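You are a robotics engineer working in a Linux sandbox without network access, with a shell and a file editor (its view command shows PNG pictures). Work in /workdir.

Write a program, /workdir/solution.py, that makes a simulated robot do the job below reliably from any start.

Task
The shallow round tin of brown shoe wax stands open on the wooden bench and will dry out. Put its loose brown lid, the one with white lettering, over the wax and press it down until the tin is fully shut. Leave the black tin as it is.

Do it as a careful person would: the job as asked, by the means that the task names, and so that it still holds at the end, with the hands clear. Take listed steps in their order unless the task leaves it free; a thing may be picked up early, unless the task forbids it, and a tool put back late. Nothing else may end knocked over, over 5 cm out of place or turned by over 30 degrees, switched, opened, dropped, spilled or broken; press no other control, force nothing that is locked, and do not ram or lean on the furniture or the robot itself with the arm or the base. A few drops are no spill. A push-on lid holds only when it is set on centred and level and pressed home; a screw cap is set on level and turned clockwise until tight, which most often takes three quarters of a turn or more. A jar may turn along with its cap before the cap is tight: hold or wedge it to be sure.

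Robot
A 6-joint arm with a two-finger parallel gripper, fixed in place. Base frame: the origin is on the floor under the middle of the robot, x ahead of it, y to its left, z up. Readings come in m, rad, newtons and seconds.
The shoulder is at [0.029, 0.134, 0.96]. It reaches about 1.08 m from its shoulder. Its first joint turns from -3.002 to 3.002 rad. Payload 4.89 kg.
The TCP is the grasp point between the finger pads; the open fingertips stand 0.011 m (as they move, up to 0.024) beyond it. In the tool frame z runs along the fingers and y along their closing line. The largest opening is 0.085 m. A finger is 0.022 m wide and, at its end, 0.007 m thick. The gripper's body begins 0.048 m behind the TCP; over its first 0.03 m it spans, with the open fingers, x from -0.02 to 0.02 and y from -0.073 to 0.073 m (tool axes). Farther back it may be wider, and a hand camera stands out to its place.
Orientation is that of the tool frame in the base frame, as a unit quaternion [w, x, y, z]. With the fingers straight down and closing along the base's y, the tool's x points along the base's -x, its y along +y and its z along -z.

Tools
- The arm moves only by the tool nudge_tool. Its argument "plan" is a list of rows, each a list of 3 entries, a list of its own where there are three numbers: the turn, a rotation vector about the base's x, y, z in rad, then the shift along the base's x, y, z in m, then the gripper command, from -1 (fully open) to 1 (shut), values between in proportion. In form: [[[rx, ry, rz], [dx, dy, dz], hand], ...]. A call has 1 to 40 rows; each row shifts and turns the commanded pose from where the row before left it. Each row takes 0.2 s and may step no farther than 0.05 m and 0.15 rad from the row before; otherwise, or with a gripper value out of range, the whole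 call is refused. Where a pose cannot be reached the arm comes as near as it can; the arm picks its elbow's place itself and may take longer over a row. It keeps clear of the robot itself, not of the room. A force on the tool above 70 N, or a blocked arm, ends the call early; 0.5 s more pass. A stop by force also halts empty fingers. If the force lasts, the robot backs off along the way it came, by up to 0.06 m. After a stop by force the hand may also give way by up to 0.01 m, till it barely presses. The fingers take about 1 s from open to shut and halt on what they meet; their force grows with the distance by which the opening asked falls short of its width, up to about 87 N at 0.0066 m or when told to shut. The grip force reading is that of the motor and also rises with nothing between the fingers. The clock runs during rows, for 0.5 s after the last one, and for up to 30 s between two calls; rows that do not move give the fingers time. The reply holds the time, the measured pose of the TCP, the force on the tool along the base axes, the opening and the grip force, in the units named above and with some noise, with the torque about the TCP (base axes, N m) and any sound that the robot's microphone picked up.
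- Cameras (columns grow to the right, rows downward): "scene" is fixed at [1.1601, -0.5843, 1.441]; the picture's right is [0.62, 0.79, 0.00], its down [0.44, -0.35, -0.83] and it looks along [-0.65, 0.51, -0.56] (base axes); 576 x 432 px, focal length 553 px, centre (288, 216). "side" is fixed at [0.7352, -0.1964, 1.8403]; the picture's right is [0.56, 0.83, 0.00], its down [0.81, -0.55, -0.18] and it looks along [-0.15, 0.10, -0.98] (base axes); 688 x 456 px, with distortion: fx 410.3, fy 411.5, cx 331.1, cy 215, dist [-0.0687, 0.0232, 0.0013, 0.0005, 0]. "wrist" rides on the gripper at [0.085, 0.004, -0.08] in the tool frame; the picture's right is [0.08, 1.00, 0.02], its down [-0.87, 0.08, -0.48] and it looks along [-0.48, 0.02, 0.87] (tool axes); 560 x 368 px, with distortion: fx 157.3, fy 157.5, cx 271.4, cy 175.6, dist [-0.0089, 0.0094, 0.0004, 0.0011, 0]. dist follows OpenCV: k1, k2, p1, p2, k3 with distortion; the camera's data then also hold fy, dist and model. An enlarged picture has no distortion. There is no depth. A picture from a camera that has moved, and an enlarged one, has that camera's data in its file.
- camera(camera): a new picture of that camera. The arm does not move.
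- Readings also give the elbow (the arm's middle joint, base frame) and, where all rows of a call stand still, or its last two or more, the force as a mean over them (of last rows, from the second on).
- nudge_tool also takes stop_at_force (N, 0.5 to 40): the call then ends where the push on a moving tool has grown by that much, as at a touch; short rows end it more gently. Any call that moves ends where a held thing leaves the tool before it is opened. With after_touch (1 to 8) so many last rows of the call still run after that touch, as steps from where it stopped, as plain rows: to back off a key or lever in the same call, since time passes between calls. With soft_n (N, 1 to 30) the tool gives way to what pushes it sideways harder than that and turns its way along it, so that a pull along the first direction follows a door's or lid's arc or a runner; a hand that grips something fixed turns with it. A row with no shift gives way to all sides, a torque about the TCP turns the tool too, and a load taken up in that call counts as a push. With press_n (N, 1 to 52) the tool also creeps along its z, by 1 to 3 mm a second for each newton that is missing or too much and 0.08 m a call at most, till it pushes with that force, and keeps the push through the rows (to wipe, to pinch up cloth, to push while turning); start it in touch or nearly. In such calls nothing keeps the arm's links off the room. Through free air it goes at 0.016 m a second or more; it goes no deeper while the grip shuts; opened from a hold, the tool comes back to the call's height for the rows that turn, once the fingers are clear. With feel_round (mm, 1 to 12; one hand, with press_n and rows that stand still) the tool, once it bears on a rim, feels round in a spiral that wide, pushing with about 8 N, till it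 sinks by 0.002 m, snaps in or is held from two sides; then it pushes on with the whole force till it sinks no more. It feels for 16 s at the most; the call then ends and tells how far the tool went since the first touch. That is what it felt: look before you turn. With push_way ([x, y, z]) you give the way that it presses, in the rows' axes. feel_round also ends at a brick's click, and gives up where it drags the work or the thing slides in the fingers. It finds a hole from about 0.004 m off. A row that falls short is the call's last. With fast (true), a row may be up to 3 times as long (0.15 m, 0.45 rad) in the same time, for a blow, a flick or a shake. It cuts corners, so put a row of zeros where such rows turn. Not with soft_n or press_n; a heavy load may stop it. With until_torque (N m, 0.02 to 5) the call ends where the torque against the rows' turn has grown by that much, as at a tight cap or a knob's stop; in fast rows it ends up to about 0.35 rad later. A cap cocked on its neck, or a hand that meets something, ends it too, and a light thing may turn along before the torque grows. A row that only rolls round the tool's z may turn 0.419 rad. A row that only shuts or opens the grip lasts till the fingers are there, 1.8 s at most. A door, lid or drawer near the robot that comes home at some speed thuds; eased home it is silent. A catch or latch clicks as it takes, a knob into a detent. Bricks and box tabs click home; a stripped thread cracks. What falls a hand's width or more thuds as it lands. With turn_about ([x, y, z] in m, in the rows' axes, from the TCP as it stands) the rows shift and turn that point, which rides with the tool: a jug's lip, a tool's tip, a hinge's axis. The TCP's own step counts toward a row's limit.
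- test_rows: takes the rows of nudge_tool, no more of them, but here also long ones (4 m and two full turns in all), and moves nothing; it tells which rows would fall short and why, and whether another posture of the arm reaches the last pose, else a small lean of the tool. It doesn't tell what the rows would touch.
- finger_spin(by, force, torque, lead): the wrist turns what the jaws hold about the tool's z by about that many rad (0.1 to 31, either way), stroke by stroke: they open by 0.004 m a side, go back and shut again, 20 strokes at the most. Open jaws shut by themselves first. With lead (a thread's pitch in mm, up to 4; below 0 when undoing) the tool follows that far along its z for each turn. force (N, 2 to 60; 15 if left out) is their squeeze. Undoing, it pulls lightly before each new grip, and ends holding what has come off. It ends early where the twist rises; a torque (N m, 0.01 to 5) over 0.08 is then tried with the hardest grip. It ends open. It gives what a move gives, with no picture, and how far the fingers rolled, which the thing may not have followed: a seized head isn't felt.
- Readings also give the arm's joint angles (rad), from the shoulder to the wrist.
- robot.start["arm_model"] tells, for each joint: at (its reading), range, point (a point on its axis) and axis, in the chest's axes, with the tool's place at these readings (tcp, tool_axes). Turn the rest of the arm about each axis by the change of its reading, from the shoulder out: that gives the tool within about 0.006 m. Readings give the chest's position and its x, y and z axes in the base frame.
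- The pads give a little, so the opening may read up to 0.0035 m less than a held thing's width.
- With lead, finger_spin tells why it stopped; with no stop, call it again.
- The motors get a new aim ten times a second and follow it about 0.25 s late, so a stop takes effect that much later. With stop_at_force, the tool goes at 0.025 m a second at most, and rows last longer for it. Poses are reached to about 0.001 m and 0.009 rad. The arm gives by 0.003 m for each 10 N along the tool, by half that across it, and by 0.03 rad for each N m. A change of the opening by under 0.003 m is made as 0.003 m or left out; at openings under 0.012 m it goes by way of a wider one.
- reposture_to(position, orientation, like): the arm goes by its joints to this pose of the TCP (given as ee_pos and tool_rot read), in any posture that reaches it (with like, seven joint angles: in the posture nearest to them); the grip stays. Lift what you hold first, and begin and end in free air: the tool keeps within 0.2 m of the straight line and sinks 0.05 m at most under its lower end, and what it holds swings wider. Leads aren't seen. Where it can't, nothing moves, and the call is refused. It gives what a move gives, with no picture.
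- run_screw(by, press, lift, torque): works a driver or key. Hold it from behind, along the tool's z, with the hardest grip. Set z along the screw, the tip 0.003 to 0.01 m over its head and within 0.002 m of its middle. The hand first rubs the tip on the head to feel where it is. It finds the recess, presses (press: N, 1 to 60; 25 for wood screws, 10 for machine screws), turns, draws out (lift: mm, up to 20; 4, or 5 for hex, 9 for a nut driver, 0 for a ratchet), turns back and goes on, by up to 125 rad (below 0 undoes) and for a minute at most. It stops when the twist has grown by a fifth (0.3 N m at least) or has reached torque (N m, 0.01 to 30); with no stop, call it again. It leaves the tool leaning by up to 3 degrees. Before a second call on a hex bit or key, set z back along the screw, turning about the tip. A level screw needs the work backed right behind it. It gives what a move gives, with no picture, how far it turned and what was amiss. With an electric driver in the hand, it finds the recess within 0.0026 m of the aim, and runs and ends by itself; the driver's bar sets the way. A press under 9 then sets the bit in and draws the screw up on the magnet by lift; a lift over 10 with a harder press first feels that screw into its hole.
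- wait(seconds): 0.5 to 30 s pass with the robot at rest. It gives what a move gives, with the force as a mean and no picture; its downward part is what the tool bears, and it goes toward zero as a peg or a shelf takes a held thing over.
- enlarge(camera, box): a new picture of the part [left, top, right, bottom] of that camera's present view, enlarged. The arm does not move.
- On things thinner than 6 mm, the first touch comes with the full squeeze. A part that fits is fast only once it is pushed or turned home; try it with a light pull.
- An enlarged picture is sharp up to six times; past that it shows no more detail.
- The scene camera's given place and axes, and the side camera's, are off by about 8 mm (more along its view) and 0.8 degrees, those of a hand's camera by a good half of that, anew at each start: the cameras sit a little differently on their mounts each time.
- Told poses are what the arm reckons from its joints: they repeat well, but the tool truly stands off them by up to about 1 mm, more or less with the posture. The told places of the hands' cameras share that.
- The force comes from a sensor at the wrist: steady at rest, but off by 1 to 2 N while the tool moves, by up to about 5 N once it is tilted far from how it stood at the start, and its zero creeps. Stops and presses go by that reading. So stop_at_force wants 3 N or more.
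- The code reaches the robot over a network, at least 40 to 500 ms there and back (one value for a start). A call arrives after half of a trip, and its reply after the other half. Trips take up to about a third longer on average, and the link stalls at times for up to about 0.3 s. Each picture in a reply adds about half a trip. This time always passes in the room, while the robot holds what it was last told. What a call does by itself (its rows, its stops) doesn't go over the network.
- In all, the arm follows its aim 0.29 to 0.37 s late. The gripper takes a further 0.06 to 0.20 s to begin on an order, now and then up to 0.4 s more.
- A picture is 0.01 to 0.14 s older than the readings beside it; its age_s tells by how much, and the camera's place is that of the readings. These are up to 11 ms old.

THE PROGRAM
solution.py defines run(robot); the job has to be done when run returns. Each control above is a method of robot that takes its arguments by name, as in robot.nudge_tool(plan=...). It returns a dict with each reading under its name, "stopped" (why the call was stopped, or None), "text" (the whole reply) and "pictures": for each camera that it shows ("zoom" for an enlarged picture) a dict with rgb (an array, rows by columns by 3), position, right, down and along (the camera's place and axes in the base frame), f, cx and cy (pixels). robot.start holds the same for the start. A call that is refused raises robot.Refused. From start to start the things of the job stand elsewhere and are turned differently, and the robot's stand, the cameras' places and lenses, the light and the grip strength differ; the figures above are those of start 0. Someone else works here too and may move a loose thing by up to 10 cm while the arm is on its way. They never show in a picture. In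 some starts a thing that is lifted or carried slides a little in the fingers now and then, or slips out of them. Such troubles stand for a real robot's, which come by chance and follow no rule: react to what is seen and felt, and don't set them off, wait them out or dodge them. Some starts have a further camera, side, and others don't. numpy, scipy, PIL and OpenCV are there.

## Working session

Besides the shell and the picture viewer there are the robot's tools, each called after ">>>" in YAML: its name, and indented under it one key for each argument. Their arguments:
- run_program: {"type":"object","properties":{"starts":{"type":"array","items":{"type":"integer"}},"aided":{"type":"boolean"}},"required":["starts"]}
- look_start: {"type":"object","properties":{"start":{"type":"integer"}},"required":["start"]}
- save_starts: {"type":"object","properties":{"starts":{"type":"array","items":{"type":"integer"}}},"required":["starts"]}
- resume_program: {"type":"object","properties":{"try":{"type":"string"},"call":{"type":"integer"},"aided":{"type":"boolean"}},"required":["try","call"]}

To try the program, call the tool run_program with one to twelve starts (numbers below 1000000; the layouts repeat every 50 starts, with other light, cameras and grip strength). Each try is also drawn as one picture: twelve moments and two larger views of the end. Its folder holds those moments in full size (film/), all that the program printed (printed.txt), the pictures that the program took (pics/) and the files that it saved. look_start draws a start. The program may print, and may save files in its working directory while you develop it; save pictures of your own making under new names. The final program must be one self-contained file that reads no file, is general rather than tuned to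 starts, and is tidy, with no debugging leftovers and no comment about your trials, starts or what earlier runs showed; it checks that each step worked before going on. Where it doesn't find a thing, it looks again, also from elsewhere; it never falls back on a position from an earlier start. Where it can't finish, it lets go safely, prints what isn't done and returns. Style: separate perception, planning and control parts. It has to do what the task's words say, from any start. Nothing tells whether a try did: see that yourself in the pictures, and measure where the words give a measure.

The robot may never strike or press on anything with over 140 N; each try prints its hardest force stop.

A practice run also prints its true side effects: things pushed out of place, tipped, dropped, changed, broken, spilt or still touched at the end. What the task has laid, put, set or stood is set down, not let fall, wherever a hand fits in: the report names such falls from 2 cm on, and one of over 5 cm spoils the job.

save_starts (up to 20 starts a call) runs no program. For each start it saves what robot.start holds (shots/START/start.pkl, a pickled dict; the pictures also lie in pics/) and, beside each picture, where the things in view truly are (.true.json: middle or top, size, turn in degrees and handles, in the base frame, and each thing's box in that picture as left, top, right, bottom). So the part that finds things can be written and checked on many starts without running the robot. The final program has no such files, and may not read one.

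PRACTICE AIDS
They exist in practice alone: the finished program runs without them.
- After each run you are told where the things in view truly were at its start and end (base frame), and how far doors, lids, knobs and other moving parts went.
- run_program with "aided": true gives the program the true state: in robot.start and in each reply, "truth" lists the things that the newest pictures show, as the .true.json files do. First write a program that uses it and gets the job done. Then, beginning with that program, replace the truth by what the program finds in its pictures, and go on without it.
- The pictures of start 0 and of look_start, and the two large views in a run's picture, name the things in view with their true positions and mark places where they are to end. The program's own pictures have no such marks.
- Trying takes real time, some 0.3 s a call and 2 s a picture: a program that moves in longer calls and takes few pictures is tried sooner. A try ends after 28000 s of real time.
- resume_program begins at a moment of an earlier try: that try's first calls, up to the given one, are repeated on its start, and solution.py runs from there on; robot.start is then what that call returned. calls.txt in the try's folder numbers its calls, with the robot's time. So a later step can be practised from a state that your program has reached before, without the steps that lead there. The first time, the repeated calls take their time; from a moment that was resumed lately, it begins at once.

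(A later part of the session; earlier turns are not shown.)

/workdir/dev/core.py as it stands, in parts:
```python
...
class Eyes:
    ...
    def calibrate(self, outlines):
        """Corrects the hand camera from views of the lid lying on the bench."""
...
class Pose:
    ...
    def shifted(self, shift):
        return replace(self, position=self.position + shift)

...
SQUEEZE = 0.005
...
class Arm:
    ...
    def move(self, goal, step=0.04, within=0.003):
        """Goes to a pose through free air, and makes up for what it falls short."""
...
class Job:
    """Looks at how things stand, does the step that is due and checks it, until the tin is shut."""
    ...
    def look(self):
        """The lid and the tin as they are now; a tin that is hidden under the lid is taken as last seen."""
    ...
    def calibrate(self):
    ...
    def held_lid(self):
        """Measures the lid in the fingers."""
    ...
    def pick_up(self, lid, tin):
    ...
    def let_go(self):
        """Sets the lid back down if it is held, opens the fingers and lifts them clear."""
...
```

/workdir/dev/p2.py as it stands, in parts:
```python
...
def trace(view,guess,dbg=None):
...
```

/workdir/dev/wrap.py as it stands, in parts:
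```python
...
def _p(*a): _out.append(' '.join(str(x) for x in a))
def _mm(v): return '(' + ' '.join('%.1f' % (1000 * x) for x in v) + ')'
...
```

```bash
cd /workdir && for s in 1 4; do echo == $s; grep -h -E '^\*|^!!|HEARD' runs/006_start$s/trace.txt | cut -c1-150; done; cut -c1-170 runs/006_start12/trace.txt | sed "s/stopped in row/stop/; s/the force on the tool changed.*//; s/'//g" | sed -n '14,62p'
```

```text
== 1
* CAL (1.3 -1.0 -7.7 0.2 10.9 0.1) r 34.90 misfit 0.17
* GRASP lean 15.0 spin 0.00
* BEFORE (3.6 5.1 8.5) 6.3
!! SETBACK press_home the lid did not snap home
* AFTER (3.5 5.5 8.5) False
* GRASP lean 0.0 spin 0.00
* BEFORE (2.5 4.2 8.4) 4.9
!! SETBACK press_home the lid did not snap home
* AFTER (2.8 4.3 8.6) False
* GRASP lean 0.0 spin 0.00
* BEFORE (2.6 2.7 8.3) 3.7
!! SETBACK press_home the lid did not snap home
* AFTER (2.5 2.1 8.4) False
* GRASP lean 0.0 spin 0.00
* BEFORE (1.5 2.6 8.4) 3.0
  m 206.3 press_home/ease_off (792.5 -384.7 927.1) F [-0.5, 0.6, -0.3] o 0.0 75.7 el 0.834   HEARD snap
* AFTER (1.1 3.2 8.3) True
== 4
* CAL (-0.9 -0.1 -9.6 2.5 3.6 1.3) r 34.91 misfit 0.12
* GRASP lean 22.5 spin 0.00
* BEFORE (4.0 5.9 8.6) 7.1
!! SETBACK press_home the lid did not snap home
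* AFTER (3.9 5.9 8.5) False
* GRASP lean 17.5 spin 0.00
* BEFORE (2.1 4.2 8.6) 4.7
!! SETBACK press_home the lid did not snap home
* AFTER (1.9 4.0 8.4) False
* GRASP lean 17.5 spin 0.00
* BEFORE (1.8 3.2 8.6) 3.6
!! SETBACK press_home the lid did not snap home
* AFTER (1.2 3.7 8.5) False
* GRASP lean 17.5 spin 0.00
* BEFORE (1.4 2.3 8.3) 2.7
  m 224.0 press_home/ease_off (953.1 -339.2 948.7) F [-0.2, -0.2, 0.1] o 0.0 35.0 el 0.501   HEARD snap
* AFTER (1.4 2.8 8.6) True
  m 25.6 look/locate (812.3 -356.2 967.5) F [-0.6, 0.3, -0.2] o 0.0851 0.1 el 0.73   
 see 21 look/locate wrist (827.8 -359.4 887.9) -> (lid, (827.9 -359.0 887.6), 0.0, tool, (15.8 -1.0 79.9))
 see 23 look wrist (830.3 -360.2 895.9) -> (lid, (827.9 -358.9 887.4), 0.0, tool, (15.8 -1.1 80.1))
 see 24 look wrist (806.3 -238.2 895.9) -> (tin, (803.9 -239.2 895.1), 0.0, tool, (-35.8 -111.7 72.4))
* GRASP lean 0.0 spin 0.00
  m 28.8 pick_up (827.5 -358.7 924.3) F [0.1, 0.1, 0.1] o 0.0851 0.0 el 0.716   
 see 26 pick_up wrist (827.9 -359.0 887.6) -> (lid, (827.9 -358.9 887.7), 0.0, tool, (0.5 0.1 36.6))
  m 30.3 pick_up (827.9 -359.2 905.3) F [0.2, -0.5, 0.3] o 0.0851 0.1 el 0.747   
  m 32.5 pick_up/grasp_by_touch (828.5 -359.6 890.6) F [0.7, 0.1, 1.1] o 0.0851 0.4 el 0.764  stop 7: 
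  m 33.6 pick_up/grasp_by_touch (828.1 -358.9 894.7) F [-0.5, 0.3, -0.6] o 0.0851 0.0 el 0.764   
  m 35.4 pick_up (828.1 -358.9 894.9) F [-0.2, 0.4, -0.5] o 0.0759 18.1 el 0.764   
  m 36.8 pick_up (827.4 -358.1 923.5) F [-0.3, 0.5, -0.3] o 0.0759 17.6 el 0.719   
 see 32 pick_up/held_lid wrist (827.2 -358.1 916.3) -> (lid, (827.5 -357.8 917.1), 0.0, tool, (-0.0 -0.3 6.4))
  m 38.5 carry_to_tin (820.6 -343.1 923.4) F [0.3, -0.2, -0.5] o 0.0759 17.5 el 0.806   
 see 34 carry_to_tin wrist (803.9 -239.2 895.9) -> (tin, (803.7 -239.7 895.7), 0.0, tool, (-28.2 -101.0 27.4))
 see 35 carry_to_tin/held_lid wrist (820.6 -342.8 917.0) -> (lid, (820.7 -343.1 916.7), 0.0, tool, (0.1 -0.1 6.7))
  m 41.2 set_on (808.8 -241.1 924.6) F [0.0, -0.4, 0.5] o 0.072 0.0 el 1.061  stop 4: the held thing left the tool; the commande 
!! SETBACK set_on a move was cut short (stop 4: the held thing left the tool; the commanded pose i
  m 42.8 let_go/release (808.7 -241.1 924.7) F [0.1, -0.3, 0.1] o 0.0851 0.0 el 1.061   
  m 43.8 let_go (809.1 -241.0 945.9) F [-0.2, 0.1, -0.1] o 0.0851 0.0 el 1.021   
  m 45.3 look/locate (805.7 -339.9 996.8) F [0.0, 1.0, -0.6] o 0.0851 0.0 el 0.747   
 see 40 look/locate wrist (820.7 -343.1 916.7) -> (lid, (812.2 -287.6 899.5), 0.333, tool, (-5.7 -52.0 97.5))
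 see 42 look wrist (809.7 -283.9 895.9) -> (lid, (812.2 -287.7 899.6), 0.335, tool, (-5.7 -51.9 97.4))
* GRASP lean 0.0 spin 0.00
  m 48.1 pick_up (812.1 -287.4 936.3) F [-0.1, 0.1, 0.1] o 0.0851 0.1 el 0.942   
 see 44 pick_up wrist (812.2 -287.6 899.5) -> (lid, (812.0 -287.8 899.2), 0.327, tool, (0.1 0.3 37.1))
  m 49.7 pick_up (812.1 -287.6 916.3) F [0.6, 0.4, 0.0] o 0.0851 0.0 el 0.972   
  m 51.3 pick_up (811.8 -288.7 906.5) F [0.3, 0.8, -0.2] o 0.0851 0.4 el 0.991   
  m 53.0 pick_up (812.1 -288.6 910.1) F [-0.5, 0.8, 6.1] o 0.0731 2.3 el 0.983   
!! SETBACK pick_up the fingers missed the lid
  m 55.1 let_go/release (812.1 -289.0 909.7) F [-0.2, -0.4, -0.1] o 0.0851 0.0 el 0.983   
  m 56.1 let_go (811.2 -288.4 942.2) F [-0.1, 0.2, -0.3] o 0.0851 0.0 el 0.949   
  m 57.1 look/locate (811.5 -288.7 945.9) F [0.3, 0.5, -0.5] o 0.0851 0.1 el 0.927   
  m 58.1 look/locate (797.6 -285.1 979.8) F [0.0, 0.1, -0.4] o 0.0851 0.0 el 0.942   
 see 52 look/locate wrist (812.0 -287.8 899.2) -> (lid, (811.3 -292.5 899.8), 0.349, tool, (14.6 5.4 80.0))
 see 54 look wrist (809.6 -289.1 895.9) -> (lid, (811.3 -292.5 899.9), 0.349, tool, (14.6 5.4 79.9))
 see 55 look wrist (409.6 -193.1 895.9) -> None
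* GRASP lean 0.0 spin 0.00
  m 61.4 pick_up (811.4 -292.2 936.8) F [1.1, 0.6, 0.2] o 0.0851 0.0 el 0.935   
 see 57 pick_up wrist (811.3 -292.5 899.8) -> (lid, (811.4 -292.4 899.7), 0.343, tool, (0.2 0.0 37.1))
  m 62.9 pick_up (811.6 -292.5 916.7) F [0.6, 0.0, 0.0] o 0.0851 0.1 el 0.97   
  m 64.5 pick_up (811.3 -292.5 907.0) F [0.4, 0.1, -0.2] o 0.0851 0.1 el 0.984   
  m 66.2 pick_up (811.8 -292.7 910.4) F [2.0, 0.6, 5.0] o 0.0729 2.1 el 0.979   
!! SETBACK pick_up the fingers missed the lid
  m 68.2 let_go/release (811.7 -293.1 910.8) F [0.0, 0.7, -0.2] o 0.0851 0.1 el 0.979   
  m 69.3 let_go (810.6 -293.1 941.9) F [-0.1, 0.3, -0.5] o 0.0851 0.1 el 0.937   
  m 70.3 look/locate (811.5 -292.3 946.0) F [0.3, 0.1, 0.3] o 0.0851 0.0 el 0.927   
  m 71.3 look/locate (796.3 -290.1 979.2) F [-0.2, 0.3, 0.3] o 0.0851 0.1 el 0.939   
 see 65 look/locate wrist (811.4 -292.4 899.7) -> (lid, (810.7 -297.4 900.3), 0.359, tool, (15.5 5.1 78.9))
```

View /workdir/runs/006_start12/film.png

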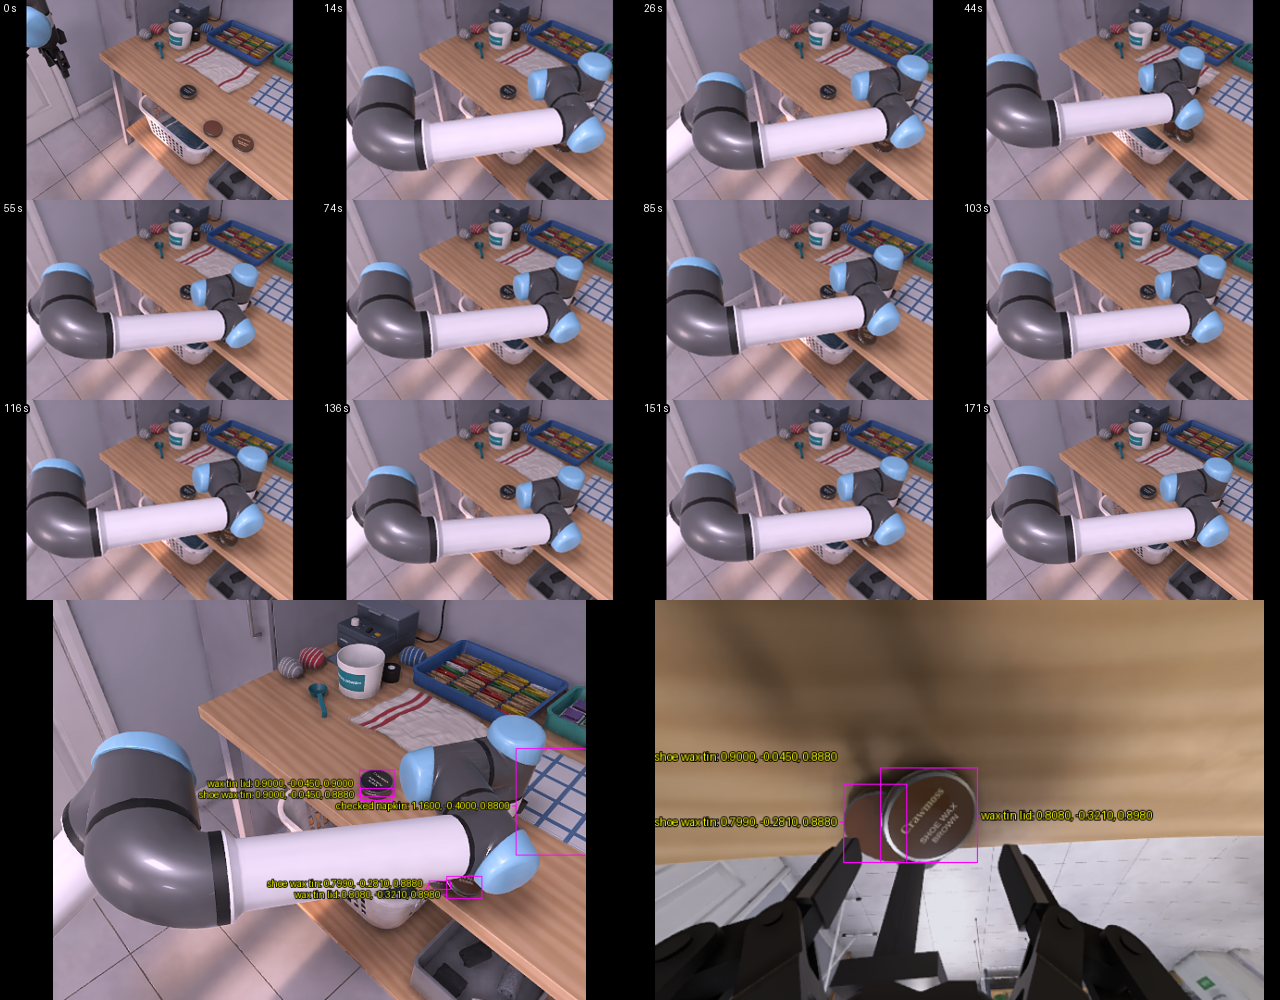

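```bash
cd /workdir && cat dev/core.py dev/wrap.py > solution.py; cat > dev/sum.sh <<'E'
for d in "$@"; do echo -n "${d##*start}: "; grep -h -E '^\*|^!!|HEARD' $d/trace.txt | sed -E 's/^  m ([0-9.]+) ([a-z_\/]+) .* el [0-9.]+ ([0-9]*) .*HEARD/\2 \3/; s/^\* CAL \([^)]*\)/CAL/; s/^\* //; s/SETBACK //; s/stopped in row//; s/ spin 0.00//' | cut -c1-110 | tr '\n' ';'; echo; done
E
```

```text
(no output)
```

>>> run_program:
  starts: [12,2,3,5,6,7,8,9,10,11]

```text
start 12: the program ran to its end; ended at 68 s after 56 calls; force stops 0; side effects: none; picture: runs/007_start12/film.png
truly, at the start (base frame, m): shoe wax tin middle [0.804, -0.24, 0.888], turned -5.0 degrees
truly, at the end (base frame, m): shoe wax tin middle [0.804, -0.24, 0.888], turned -5.0 degrees; wax tin lid middle [0.804, -0.24, 0.9], turned -71.0 degrees; wax tin lid middle [0.9, -0.045, 0.9], turned -95.0 degrees; shoe wax tin middle [0.9, -0.045, 0.888], turned -95.0 degrees; checked napkin middle [1.16, -0.4, 0.88], its own corners [[1.034, -0.265, 0.88], [1.025, -0.525, 0.88], [1.285, -0.534, 0.88], [1.294, -0.275, 0.88]], 100% lying open; tea towel middle [1.162, -0.032, 0.881], its own corners [[1.054, 0.168, 0.886], [1.025, -0.185, 0.884], [1.252, -0.222, 0.884], [1.282, 0.132, 0.881]], 100% lying open
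The brown tin is shut.

start 2: the program ran to its end; ended at 64 s after 54 calls; force stops 0; side effects: none; picture: runs/007_start2/film.png
truly, at the start (base frame, m): shoe wax tin middle [0.898, -0.099, 0.894], turned 171.0 degrees
truly, at the end (base frame, m): shoe wax tin middle [0.898, -0.1, 0.894], turned 171.0 degrees; wax tin lid middle [0.898, -0.1, 0.906], turned -84.0 degrees; wax tin lid middle [0.826, 0.125, 0.906], turned -88.0 degrees; shoe wax tin middle [0.826, 0.125, 0.894], turned -88.0 degrees; tea towel middle [1.089, 0.034, 0.887], its own corners [[0.958, 0.22, 0.892], [0.972, -0.134, 0.89], [1.202, -0.143, 0.89], [1.189, 0.212, 0.887]], 100% lying open; checked napkin middle [1.132, -0.331, 0.886], its own corners [[0.991, -0.212, 0.886], [1.013, -0.471, 0.887], [1.272, -0.449, 0.886], [1.25, -0.19, 0.886]], 100% lying open; powder scoop middle [0.969, 0.316, 0.898], turned -115.0 degrees
The brown tin is shut.

start 3: the program ran to its end; ended at 58 s after 54 calls; force stops 0; side effects: none; picture: runs/007_start3/film.png
truly, at the start (base frame, m): shoe wax tin middle [0.822, -0.039, 0.879], turned 153.0 degrees
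truly, at the end (base frame, m): shoe wax tin middle [0.822, -0.039, 0.879], turned 153.0 degrees; wax tin lid middle [0.822, -0.039, 0.891], turned -72.0 degrees; wax tin lid middle [0.838, 0.151, 0.891], turned -87.0 degrees; shoe wax tin middle [0.838, 0.151, 0.879], turned -87.0 degrees; tea towel middle [1.102, 0.091, 0.872], its own corners [[0.967, 0.274, 0.877], [0.989, -0.079, 0.875], [1.218, -0.084, 0.874], [1.198, 0.27, 0.872]], 100% lying open; checked napkin middle [1.152, -0.273, 0.871], its own corners [[1.009, -0.158, 0.871], [1.036, -0.416, 0.871], [1.295, -0.389, 0.871], [1.267, -0.13, 0.871]], 100% lying open
The brown tin is shut.

start 5: the program ran to its end; ended at 64 s after 54 calls; force stops 0; side effects: none; picture: runs/007_start5/film.png
truly, at the start (base frame, m): shoe wax tin middle [0.839, -0.271, 0.886], turned 9.0 degrees
truly, at the end (base frame, m): shoe wax tin middle [0.839, -0.271, 0.886], turned 9.0 degrees; wax tin lid middle [0.839, -0.271, 0.898], turned -86.0 degrees; wax tin lid middle [0.839, -0.132, 0.898], turned -86.0 degrees; shoe wax tin middle [0.839, -0.132, 0.886], turned -86.0 degrees; checked napkin middle [1.138, -0.259, 0.878], its own corners [[0.993, -0.145, 0.878], [1.024, -0.403, 0.878], [1.282, -0.373, 0.878], [1.252, -0.114, 0.878]], 100% lying open; flannel middle [1.117, -0.593, 0.881], its own corners [[1.018, -0.489, 0.881], [1.011, -0.686, 0.881], [1.21, -0.693, 0.882], [1.216, -0.497, 0.88]], 100% lying open
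The brown tin is shut.

start 6: the program ran to its end; ended at 66 s after 58 calls; force stops 0; side effects: none; picture: runs/007_start6/film.png
truly, at the start (base frame, m): shoe wax tin middle [0.935, -0.115, 0.897], turned 83.0 degrees
truly, at the end (base frame, m): shoe wax tin middle [0.936, -0.114, 0.897], turned 83.0 degrees; wax tin lid middle [0.936, -0.114, 0.91], turned -60.0 degrees; wax tin lid middle [0.904, 0.045, 0.91], turned -89.0 degrees; shoe wax tin middle [0.904, 0.045, 0.897], turned -89.0 degrees; tea towel middle [1.164, 0.013, 0.891], its own corners [[1.037, 0.202, 0.895], [1.043, -0.152, 0.893], [1.272, -0.166, 0.893], [1.268, 0.188, 0.89]], 100% lying open; checked napkin middle [1.197, -0.353, 0.89], its own corners [[1.06, -0.231, 0.89], [1.075, -0.49, 0.89], [1.335, -0.474, 0.89], [1.319, -0.215, 0.89]], 100% lying open
The brown tin is shut.

start 7: the program ran to its end; ended at 89 s after 56 calls; force stops 0; side effects: none; picture: runs/007_start7/film.png
truly, at the start (base frame, m): shoe wax tin middle [0.908, -0.445, 0.879], turned 152.0 degrees
truly, at the end (base frame, m): shoe wax tin middle [0.908, -0.444, 0.879], turned 152.0 degrees; wax tin lid middle [0.908, -0.444, 0.891], turned -95.0 degrees; wax tin lid middle [0.895, -0.244, 0.891], turned -95.0 degrees; shoe wax tin middle [0.895, -0.244, 0.879], turned -95.0 degrees; checked napkin middle [1.167, -0.445, 0.871], its own corners [[1.043, -0.31, 0.871], [1.033, -0.57, 0.871], [1.292, -0.58, 0.871], [1.302, -0.32, 0.871]], 100% lying open; flannel middle [1.095, -0.772, 0.874], its own corners [[1.013, -0.654, 0.874], [0.976, -0.847, 0.874], [1.171, -0.886, 0.875], [1.208, -0.692, 0.874]], 100% lying open
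The brown tin is shut.

start 8: the program ran to its end; ended at 68 s after 54 calls; force stops 0; side effects: none; picture: runs/007_start8/film.png
truly, at the start (base frame, m): shoe wax tin middle [0.843, 0.088, 0.897], turned -38.0 degrees
truly, at the end (base frame, m): shoe wax tin middle [0.843, 0.088, 0.897], turned -38.0 degrees; wax tin lid middle [0.843, 0.088, 0.909], turned -62.0 degrees; wax tin lid middle [0.893, 0.193, 0.909], turned -87.0 degrees; shoe wax tin middle [0.893, 0.193, 0.897], turned -87.0 degrees; tea towel middle [1.157, 0.124, 0.89], its own corners [[1.023, 0.307, 0.894], [1.044, -0.046, 0.892], [1.273, -0.051, 0.892], [1.254, 0.303, 0.89]], 100% lying open; powder scoop middle [1.006, 0.401, 0.9], turned -121.0 degrees; washing powder tub middle [1.137, 0.399, 0.939], turned -94.0 degrees
The brown tin is shut.

start 9: the program ran to its end; ended at 78 s after 59 calls; force stops 0; side effects: none; picture: runs/007_start9/film.png
truly, at the start (base frame, m): shoe wax tin middle [0.761, -0.337, 0.896], turned 24.0 degrees; wax tin lid middle [0.817, -0.178, 0.908], turned -91.0 degrees; shoe wax tin middle [0.817, -0.178, 0.896], turned -91.0 degrees
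truly, at the end (base frame, m): shoe wax tin middle [0.761, -0.336, 0.896], turned 24.0 degrees; wax tin lid middle [0.761, -0.336, 0.908], turned -96.0 degrees; wax tin lid middle [0.817, -0.178, 0.908], turned -91.0 degrees; shoe wax tin middle [0.817, -0.178, 0.896], turned -91.0 degrees; checked napkin middle [1.102, -0.405, 0.889], its own corners [[0.968, -0.279, 0.889], [0.976, -0.539, 0.889], [1.236, -0.531, 0.889], [1.228, -0.271, 0.889]], 100% lying open
The brown tin is shut.

start 10: the program ran to its end; ended at 61 s after 54 calls; force stops 0; side effects: none; picture: runs/007_start10/film.png
truly, at the start (base frame, m): shoe wax tin middle [0.871, -0.252, 0.894], turned 83.0 degrees
truly, at the end (base frame, m): shoe wax tin middle [0.871, -0.251, 0.894], turned 83.0 degrees; wax tin lid middle [0.871, -0.251, 0.906], turned -75.0 degrees; wax tin lid middle [0.899, -0.128, 0.906], turned -86.0 degrees; shoe wax tin middle [0.899, -0.128, 0.894], turned -86.0 degrees; checked napkin middle [1.199, -0.248, 0.886], its own corners [[1.053, -0.136, 0.886], [1.087, -0.394, 0.886], [1.344, -0.36, 0.886], [1.311, -0.102, 0.886]], 100% lying open
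The brown tin is shut.

start 11: the program ran to its end; ended at 94 s after 82 calls; force stops 0; side effects: none; picture: runs/007_start11/film.png
truly, at the start (base frame, m): shoe wax tin middle [0.997, -0.097, 0.884], turned -88.0 degrees
truly, at the end (base frame, m): shoe wax tin middle [0.996, -0.097, 0.884], turned -88.0 degrees; wax tin lid middle [0.996, -0.097, 0.896], turned -73.0 degrees; wax tin lid middle [0.92, 0.059, 0.896], turned -93.0 degrees; shoe wax tin middle [0.92, 0.059, 0.884], turned -93.0 degrees; tea towel middle [1.175, -0.036, 0.877], its own corners [[1.061, 0.161, 0.882], [1.044, -0.193, 0.88], [1.272, -0.222, 0.88], [1.29, 0.132, 0.877]], 100% lying open; powder scoop middle [1.053, 0.238, 0.888], turned -51.0 degrees; clothes peg middle [1.336, -0.139, 0.887], turned -92.0 degrees; clothes peg middle [1.341, -0.06, 0.887], turned -92.0 degrees; checked napkin middle [1.186, -0.403, 0.876], its own corners [[1.056, -0.273, 0.876], [1.055, -0.533, 0.877], [1.315, -0.533, 0.876], [1.316, -0.273, 0.876]], 100% lying open; clothes peg middle [1.352, -0.14, 0.887], turned 89.0 degrees; clothes peg middle [1.336, 0.019, 0.887], turned 87.0 degrees; clothes peg jaw middle [1.356, -0.064, 0.887], turned to -0.0 degrees (shut 0.0, open 19.0); clothes peg jaw middle [1.361, -0.138, 0.887], turned to -0.0 degrees (shut 0.0, open 19.0); clothes peg jaw middle [1.345, 0.021, 0.887], turned to -0.0 degrees (shut 0.0, open 19.0); clothes peg middle [1.365, -0.062, 0.887], turned -94.0 degrees; washing powder tub middle [1.178, 0.252, 0.926], turned -103.0 degrees
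truly, parts that move: clothes peg jaw turns from 0 (shut) to 19 (open) degrees: -0 at the start, -0 to -0 on the way, -0 at the end; clothes peg jaw turns from 0 (shut) to 19 (open) degrees: -0 at the start, -0 to -0 on the way, -0 at the end; clothes peg jaw turns from 0 (shut) to 19 (open) degrees: -0 at the start, -0 to -0 on the way, -0 at the end; clothes peg jaw turns from 0 (shut) to 19 (open) degrees: -0 at the start, -0 to -0 on the way, -0 at the end
The brown tin is shut.
```

```bash
cd /workdir && bash dev/sum.sh runs/007*
```

```text
10: CAL r 34.94 misfit 0.13;GRASP lean 10.0;press_home 25 snap;
11: CAL r 34.88 misfit 0.11;GRASP lean 15.0;!! carry_to_tin a move was cut short ( 5: the held thing left the tool; the commanded pose i;GRASP lean 15.0;press_home 25 snap;
12: CAL r 34.87 misfit 0.09;GRASP lean 0.0;press_home 40 snap;
2: CAL r 34.88 misfit 0.13;GRASP lean 0.0;press_home 25 snap;
3: CAL r 34.89 misfit 0.13;GRASP lean 0.0;press_home 25 snap;
5: CAL r 34.96 misfit 0.12;GRASP lean 0.0;press_home 25 snap;
6: CAL r 34.84 misfit 0.10;GRASP lean 2.5;press_home 52 snap;
7: CAL r 34.92 misfit 0.10;GRASP lean 17.5;press_home 25 snap;
8: CAL r 34.98 misfit 0.14;GRASP lean 0.0;press_home 25 snap;
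9: CAL r 34.84 misfit 0.10;GRASP lean 0.0;press_home 25 snap;
```

```bash
cd /workdir && grep -B8 -A6 SETBACK runs/007_start11/trace.txt | cut -c1-150| sed "s/'//g"; cat > dev/x_grip.py <<'E'
def _adv(self):
    global SQUEEZE
    if not self.eyes.calibrated: self.calibrate(); self.sq=[0.012,0.005,0.012,0.005]
    if not self.sq: return True
    lid,tin=self.look(); SQUEEZE=self.sq.pop(0)
    self.pick_up(lid,tin); _p('* SQ',SQUEEZE,self.arm.reading['opening'],self.arm.reading['grip_force'],_mm(self.in_hand))
    p=self.arm.pose
    for i in range(3):
        self.arm.move(p.shifted([0,-0.08,0]),0.03); self.arm.move(p,0.03)
    l=self.held_lid(); _p('* end',_mm(self.in_hand),round(l.tilt,2))
    self.let_go()
Job.advance=_adv
E
cat dev/core.py dev/wrap.py dev/x_grip.py > solution.py
```

```text
 see 30 pick_up wrist (850.7 -295.9 884.3) -> (lid, (850.8 -296.5 884.5), 0.0, tool, (-10.6 0.3 37.9))
  m 35.4 pick_up (853.1 -297.0 904.4) F [0.0, 0.4, 0.3] o 0.0852 0.1 el 1.112   
  m 37.7 pick_up/grasp_by_touch (852.5 -296.6 889.6) F [-0.1, -0.1, 0.7] o 0.0852 0.2 el 1.129  stopped in row 7: the force on the tool changed by as 
  m 38.7 pick_up/grasp_by_touch (852.6 -296.5 893.3) F [-0.1, 0.8, -0.2] o 0.0852 0.1 el 1.126   
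  m 40.3 pick_up (852.6 -296.6 893.8) F [0.1, 0.6, 0.3] o 0.0765 32.9 el 1.126   
  m 41.7 pick_up (851.3 -296.8 922.5) F [-0.1, 0.8, -0.6] o 0.0765 33.4 el 1.101   
 see 36 pick_up/held_lid wrist (849.5 -296.7 913.2) -> (lid, (849.6 -297.0 912.7), 0.0, tool, (-4.1 0.5 9.1))
  m 44.1 carry_to_tin (937.2 -180.6 922.3) F [-0.1, -0.2, -0.4] o 0.0723 0.1 el 0.824  stopped in row 5: the held thing left the tool; the commande 
!! SETBACK carry_to_tin a move was cut short (stopped in row 5: the held thing left the tool; the commanded pose i
  m 45.7 let_go/release (937.1 -180.9 922.3) F [-0.2, -0.1, -0.3] o 0.0852 0.0 el 0.824   
  m 46.7 let_go (937.4 -181.0 942.4) F [0.1, 0.3, -0.9] o 0.0852 0.0 el 0.794   
  m 48.5 look/locate (834.6 -294.2 993.4) F [0.9, 0.3, -0.3] o 0.0852 0.1 el 0.705   
 see 41 look/locate wrist (849.6 -297.0 912.7) -> None
  m 50.0 look/locate/search (839.5 -295.2 1022.0) F [0.2, 0.1, -0.9] o 0.0852 0.0 el 0.565   
 see 44 look/locate/search wrist (905.5 -223.2 892.5) -> (lid, (904.5 -222.0 884.9), 0.0, tool, (52.5 -82.6 137.2))
```

>>> run_program:
  starts: [12,7,10,23]
  aided: true

```text
start 12: the program ran to its end; ended at 128 s after 100 calls; force stops 0; side effects: none; picture: runs/008_start12/film.png
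truly, at the start (base frame, m): shoe wax tin middle [0.804, -0.24, 0.888], turned -5.0 degrees
truly, at the end (base frame, m): shoe wax tin middle [0.804, -0.24, 0.888], turned -5.0 degrees; wax tin lid middle [0.827, -0.372, 0.884], turned -76.0 degrees; checked napkin middle [1.16, -0.4, 0.88], its own corners [[1.034, -0.265, 0.88], [1.025, -0.525, 0.88], [1.285, -0.534, 0.88], [1.294, -0.275, 0.88]], 100% lying open; flannel middle [1.088, -0.727, 0.883], its own corners [[1.006, -0.609, 0.883], [0.97, -0.803, 0.883], [1.164, -0.841, 0.884], [1.201, -0.647, 0.883]], 100% lying open; wax tin lid middle [0.9, -0.045, 0.9], turned -95.0 degrees; shoe wax tin middle [0.9, -0.045, 0.888], turned -95.0 degrees
The brown tin is shut.

start 7: the program ran to its end; ended at 161 s after 104 calls; force stops 0; side effects: none; picture: runs/008_start7/film.png
truly, at the start (base frame, m): shoe wax tin middle [0.908, -0.445, 0.879], turned 152.0 degrees
truly, at the end (base frame, m): shoe wax tin middle [0.908, -0.445, 0.879], turned 152.0 degrees; wax tin lid middle [0.813, -0.564, 0.875], turned -104.0 degrees; wax tin lid middle [0.895, -0.244, 0.891], turned -95.0 degrees; shoe wax tin middle [0.895, -0.244, 0.879], turned -95.0 degrees; flannel middle [1.095, -0.772, 0.874], its own corners [[1.013, -0.654, 0.874], [0.976, -0.847, 0.874], [1.171, -0.886, 0.875], [1.208, -0.692, 0.874]], 100% lying open; checked napkin middle [1.167, -0.445, 0.871], its own corners [[1.043, -0.31, 0.871], [1.033, -0.57, 0.871], [1.292, -0.58, 0.871], [1.302, -0.32, 0.871]], 100% lying open
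The brown tin is shut.

start 10: the program ran to its end; ended at 118 s after 102 calls; force stops 0; side effects: none; picture: runs/008_start10/film.png
truly, at the start (base frame, m): shoe wax tin middle [0.871, -0.252, 0.894], turned 83.0 degrees
truly, at the end (base frame, m): shoe wax tin middle [0.871, -0.252, 0.894], turned 83.0 degrees; wax tin lid middle [0.867, -0.45, 0.89], turned -87.0 degrees; wax tin lid middle [0.899, -0.128, 0.906], turned -86.0 degrees; shoe wax tin middle [0.899, -0.128, 0.894], turned -86.0 degrees; flannel middle [1.182, -0.583, 0.889], its own corners [[1.082, -0.479, 0.889], [1.077, -0.676, 0.889], [1.275, -0.682, 0.89], [1.28, -0.485, 0.889]], 100% lying open; checked napkin middle [1.199, -0.248, 0.886], its own corners [[1.053, -0.136, 0.886], [1.087, -0.394, 0.886], [1.344, -0.36, 0.886], [1.311, -0.102, 0.886]], 100% lying open
The brown tin is shut.

start 23: the program ran to its end; ended at 148 s after 119 calls; force stops 0; side effects: none; picture: runs/008_start23/film.png
truly, at the start (base frame, m): shoe wax tin middle [0.902, -0.55, 0.888], turned -154.0 degrees; wax tin lid middle [0.823, -0.236, 0.9], turned -91.0 degrees; shoe wax tin middle [0.823, -0.236, 0.888], turned -91.0 degrees
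truly, at the end (base frame, m): shoe wax tin middle [0.902, -0.55, 0.888], turned -154.0 degrees; wax tin lid middle [0.774, -0.582, 0.884], turned -91.0 degrees; flannel middle [1.062, -0.73, 0.883], its own corners [[0.972, -0.618, 0.883], [0.95, -0.813, 0.883], [1.147, -0.837, 0.884], [1.169, -0.642, 0.883]], 100% lying open; wax tin lid middle [0.823, -0.236, 0.9], turned -91.0 degrees; shoe wax tin middle [0.823, -0.236, 0.888], turned -91.0 degrees; checked napkin middle [1.11, -0.398, 0.88], its own corners [[0.976, -0.273, 0.88], [0.985, -0.533, 0.88], [1.245, -0.523, 0.88], [1.235, -0.264, 0.88]], 100% lying open
The brown tin is shut.
```

```bash
cd /workdir && bash dev/sum.sh runs/008*
```

```text
10: CAL r 34.94 misfit 0.14;GRASP lean 10.0;SQ 0.012 0.0767 82.4 (-0.7 -0.6 9.8);!!  the arm does not get to its aim;GRASP lean 10.0;SQ 0.005 0.0767 34.5 (-1.1 -0.4 9.0);!!  the arm does not get to its aim;GRASP lean 10.0;SQ 0.012 0.0767 81.3 (-1.0 -0.4 9.3);!!  the arm does not get to its aim;GRASP lean 10.0;SQ 0.005 0.0767 33.5 (-1.2 -0.3 9.2);!!  the arm does not get to its aim;
12: CAL r 34.86 misfit 0.10;GRASP lean 0.0;SQ 0.012 0.0764 30.0 (0.8 0.2 6.5);!!  a move was cut short ( 3: the held thing left the tool; the commanded pose i;GRASP lean 0.0;SQ 0.005 0.0759 18.0 (0.1 -0.3 6.9);!!  a move was cut short ( 3: the held thing left the tool; the commanded pose i;GRASP lean 0.0;SQ 0.012 0.0764 30.2 (0.2 -0.1 7.2);end (0.1 0.0 7.1) 0.0;GRASP lean 0.0;SQ 0.005 0.0759 17.1 (0.0 -0.0 6.1);!!  a move was cut short ( 3: the held thing left the tool; the commanded pose i;
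23: CAL r 35.08 misfit 0.18;GRASP lean 30.0;SQ 0.012 0.0765 67.9 (-4.7 0.3 9.7);end (-5.0 0.8 10.1) 0.0;GRASP lean 30.0;SQ 0.005 0.0762 27.3 (-5.4 0.0 9.3);!!  a move was cut short ( 3: the held thing left the tool; the commanded pose i;GRASP lean 30.0;SQ 0.012 0.0762 24.0 (-4.7 0.3 9.0);end (-4.8 1.0 9.3) 0.0;GRASP lean 30.0;SQ 0.005 0.0762 27.7 (-5.4 -0.1 9.8);end (-5.4 -0.1 9.6) 0.0;
7: CAL r 34.90 misfit 0.08;GRASP lean 17.5;SQ 0.012 0.0764 54.9 (-4.3 -0.2 8.4);!!  the arm does not get to its aim;GRASP lean 17.5;SQ 0.005 0.0764 26.0 (-4.3 0.4 8.1);!!  the arm does not get to its aim;GRASP lean 17.5;SQ 0.012 0.0764 54.2 (-3.5 0.3 8.6);!!  the arm does not get to its aim;GRASP lean 17.5;SQ 0.005 0.0764 26.5 (-4.5 0.1 8.4);!!  the arm does not get to its aim;
```

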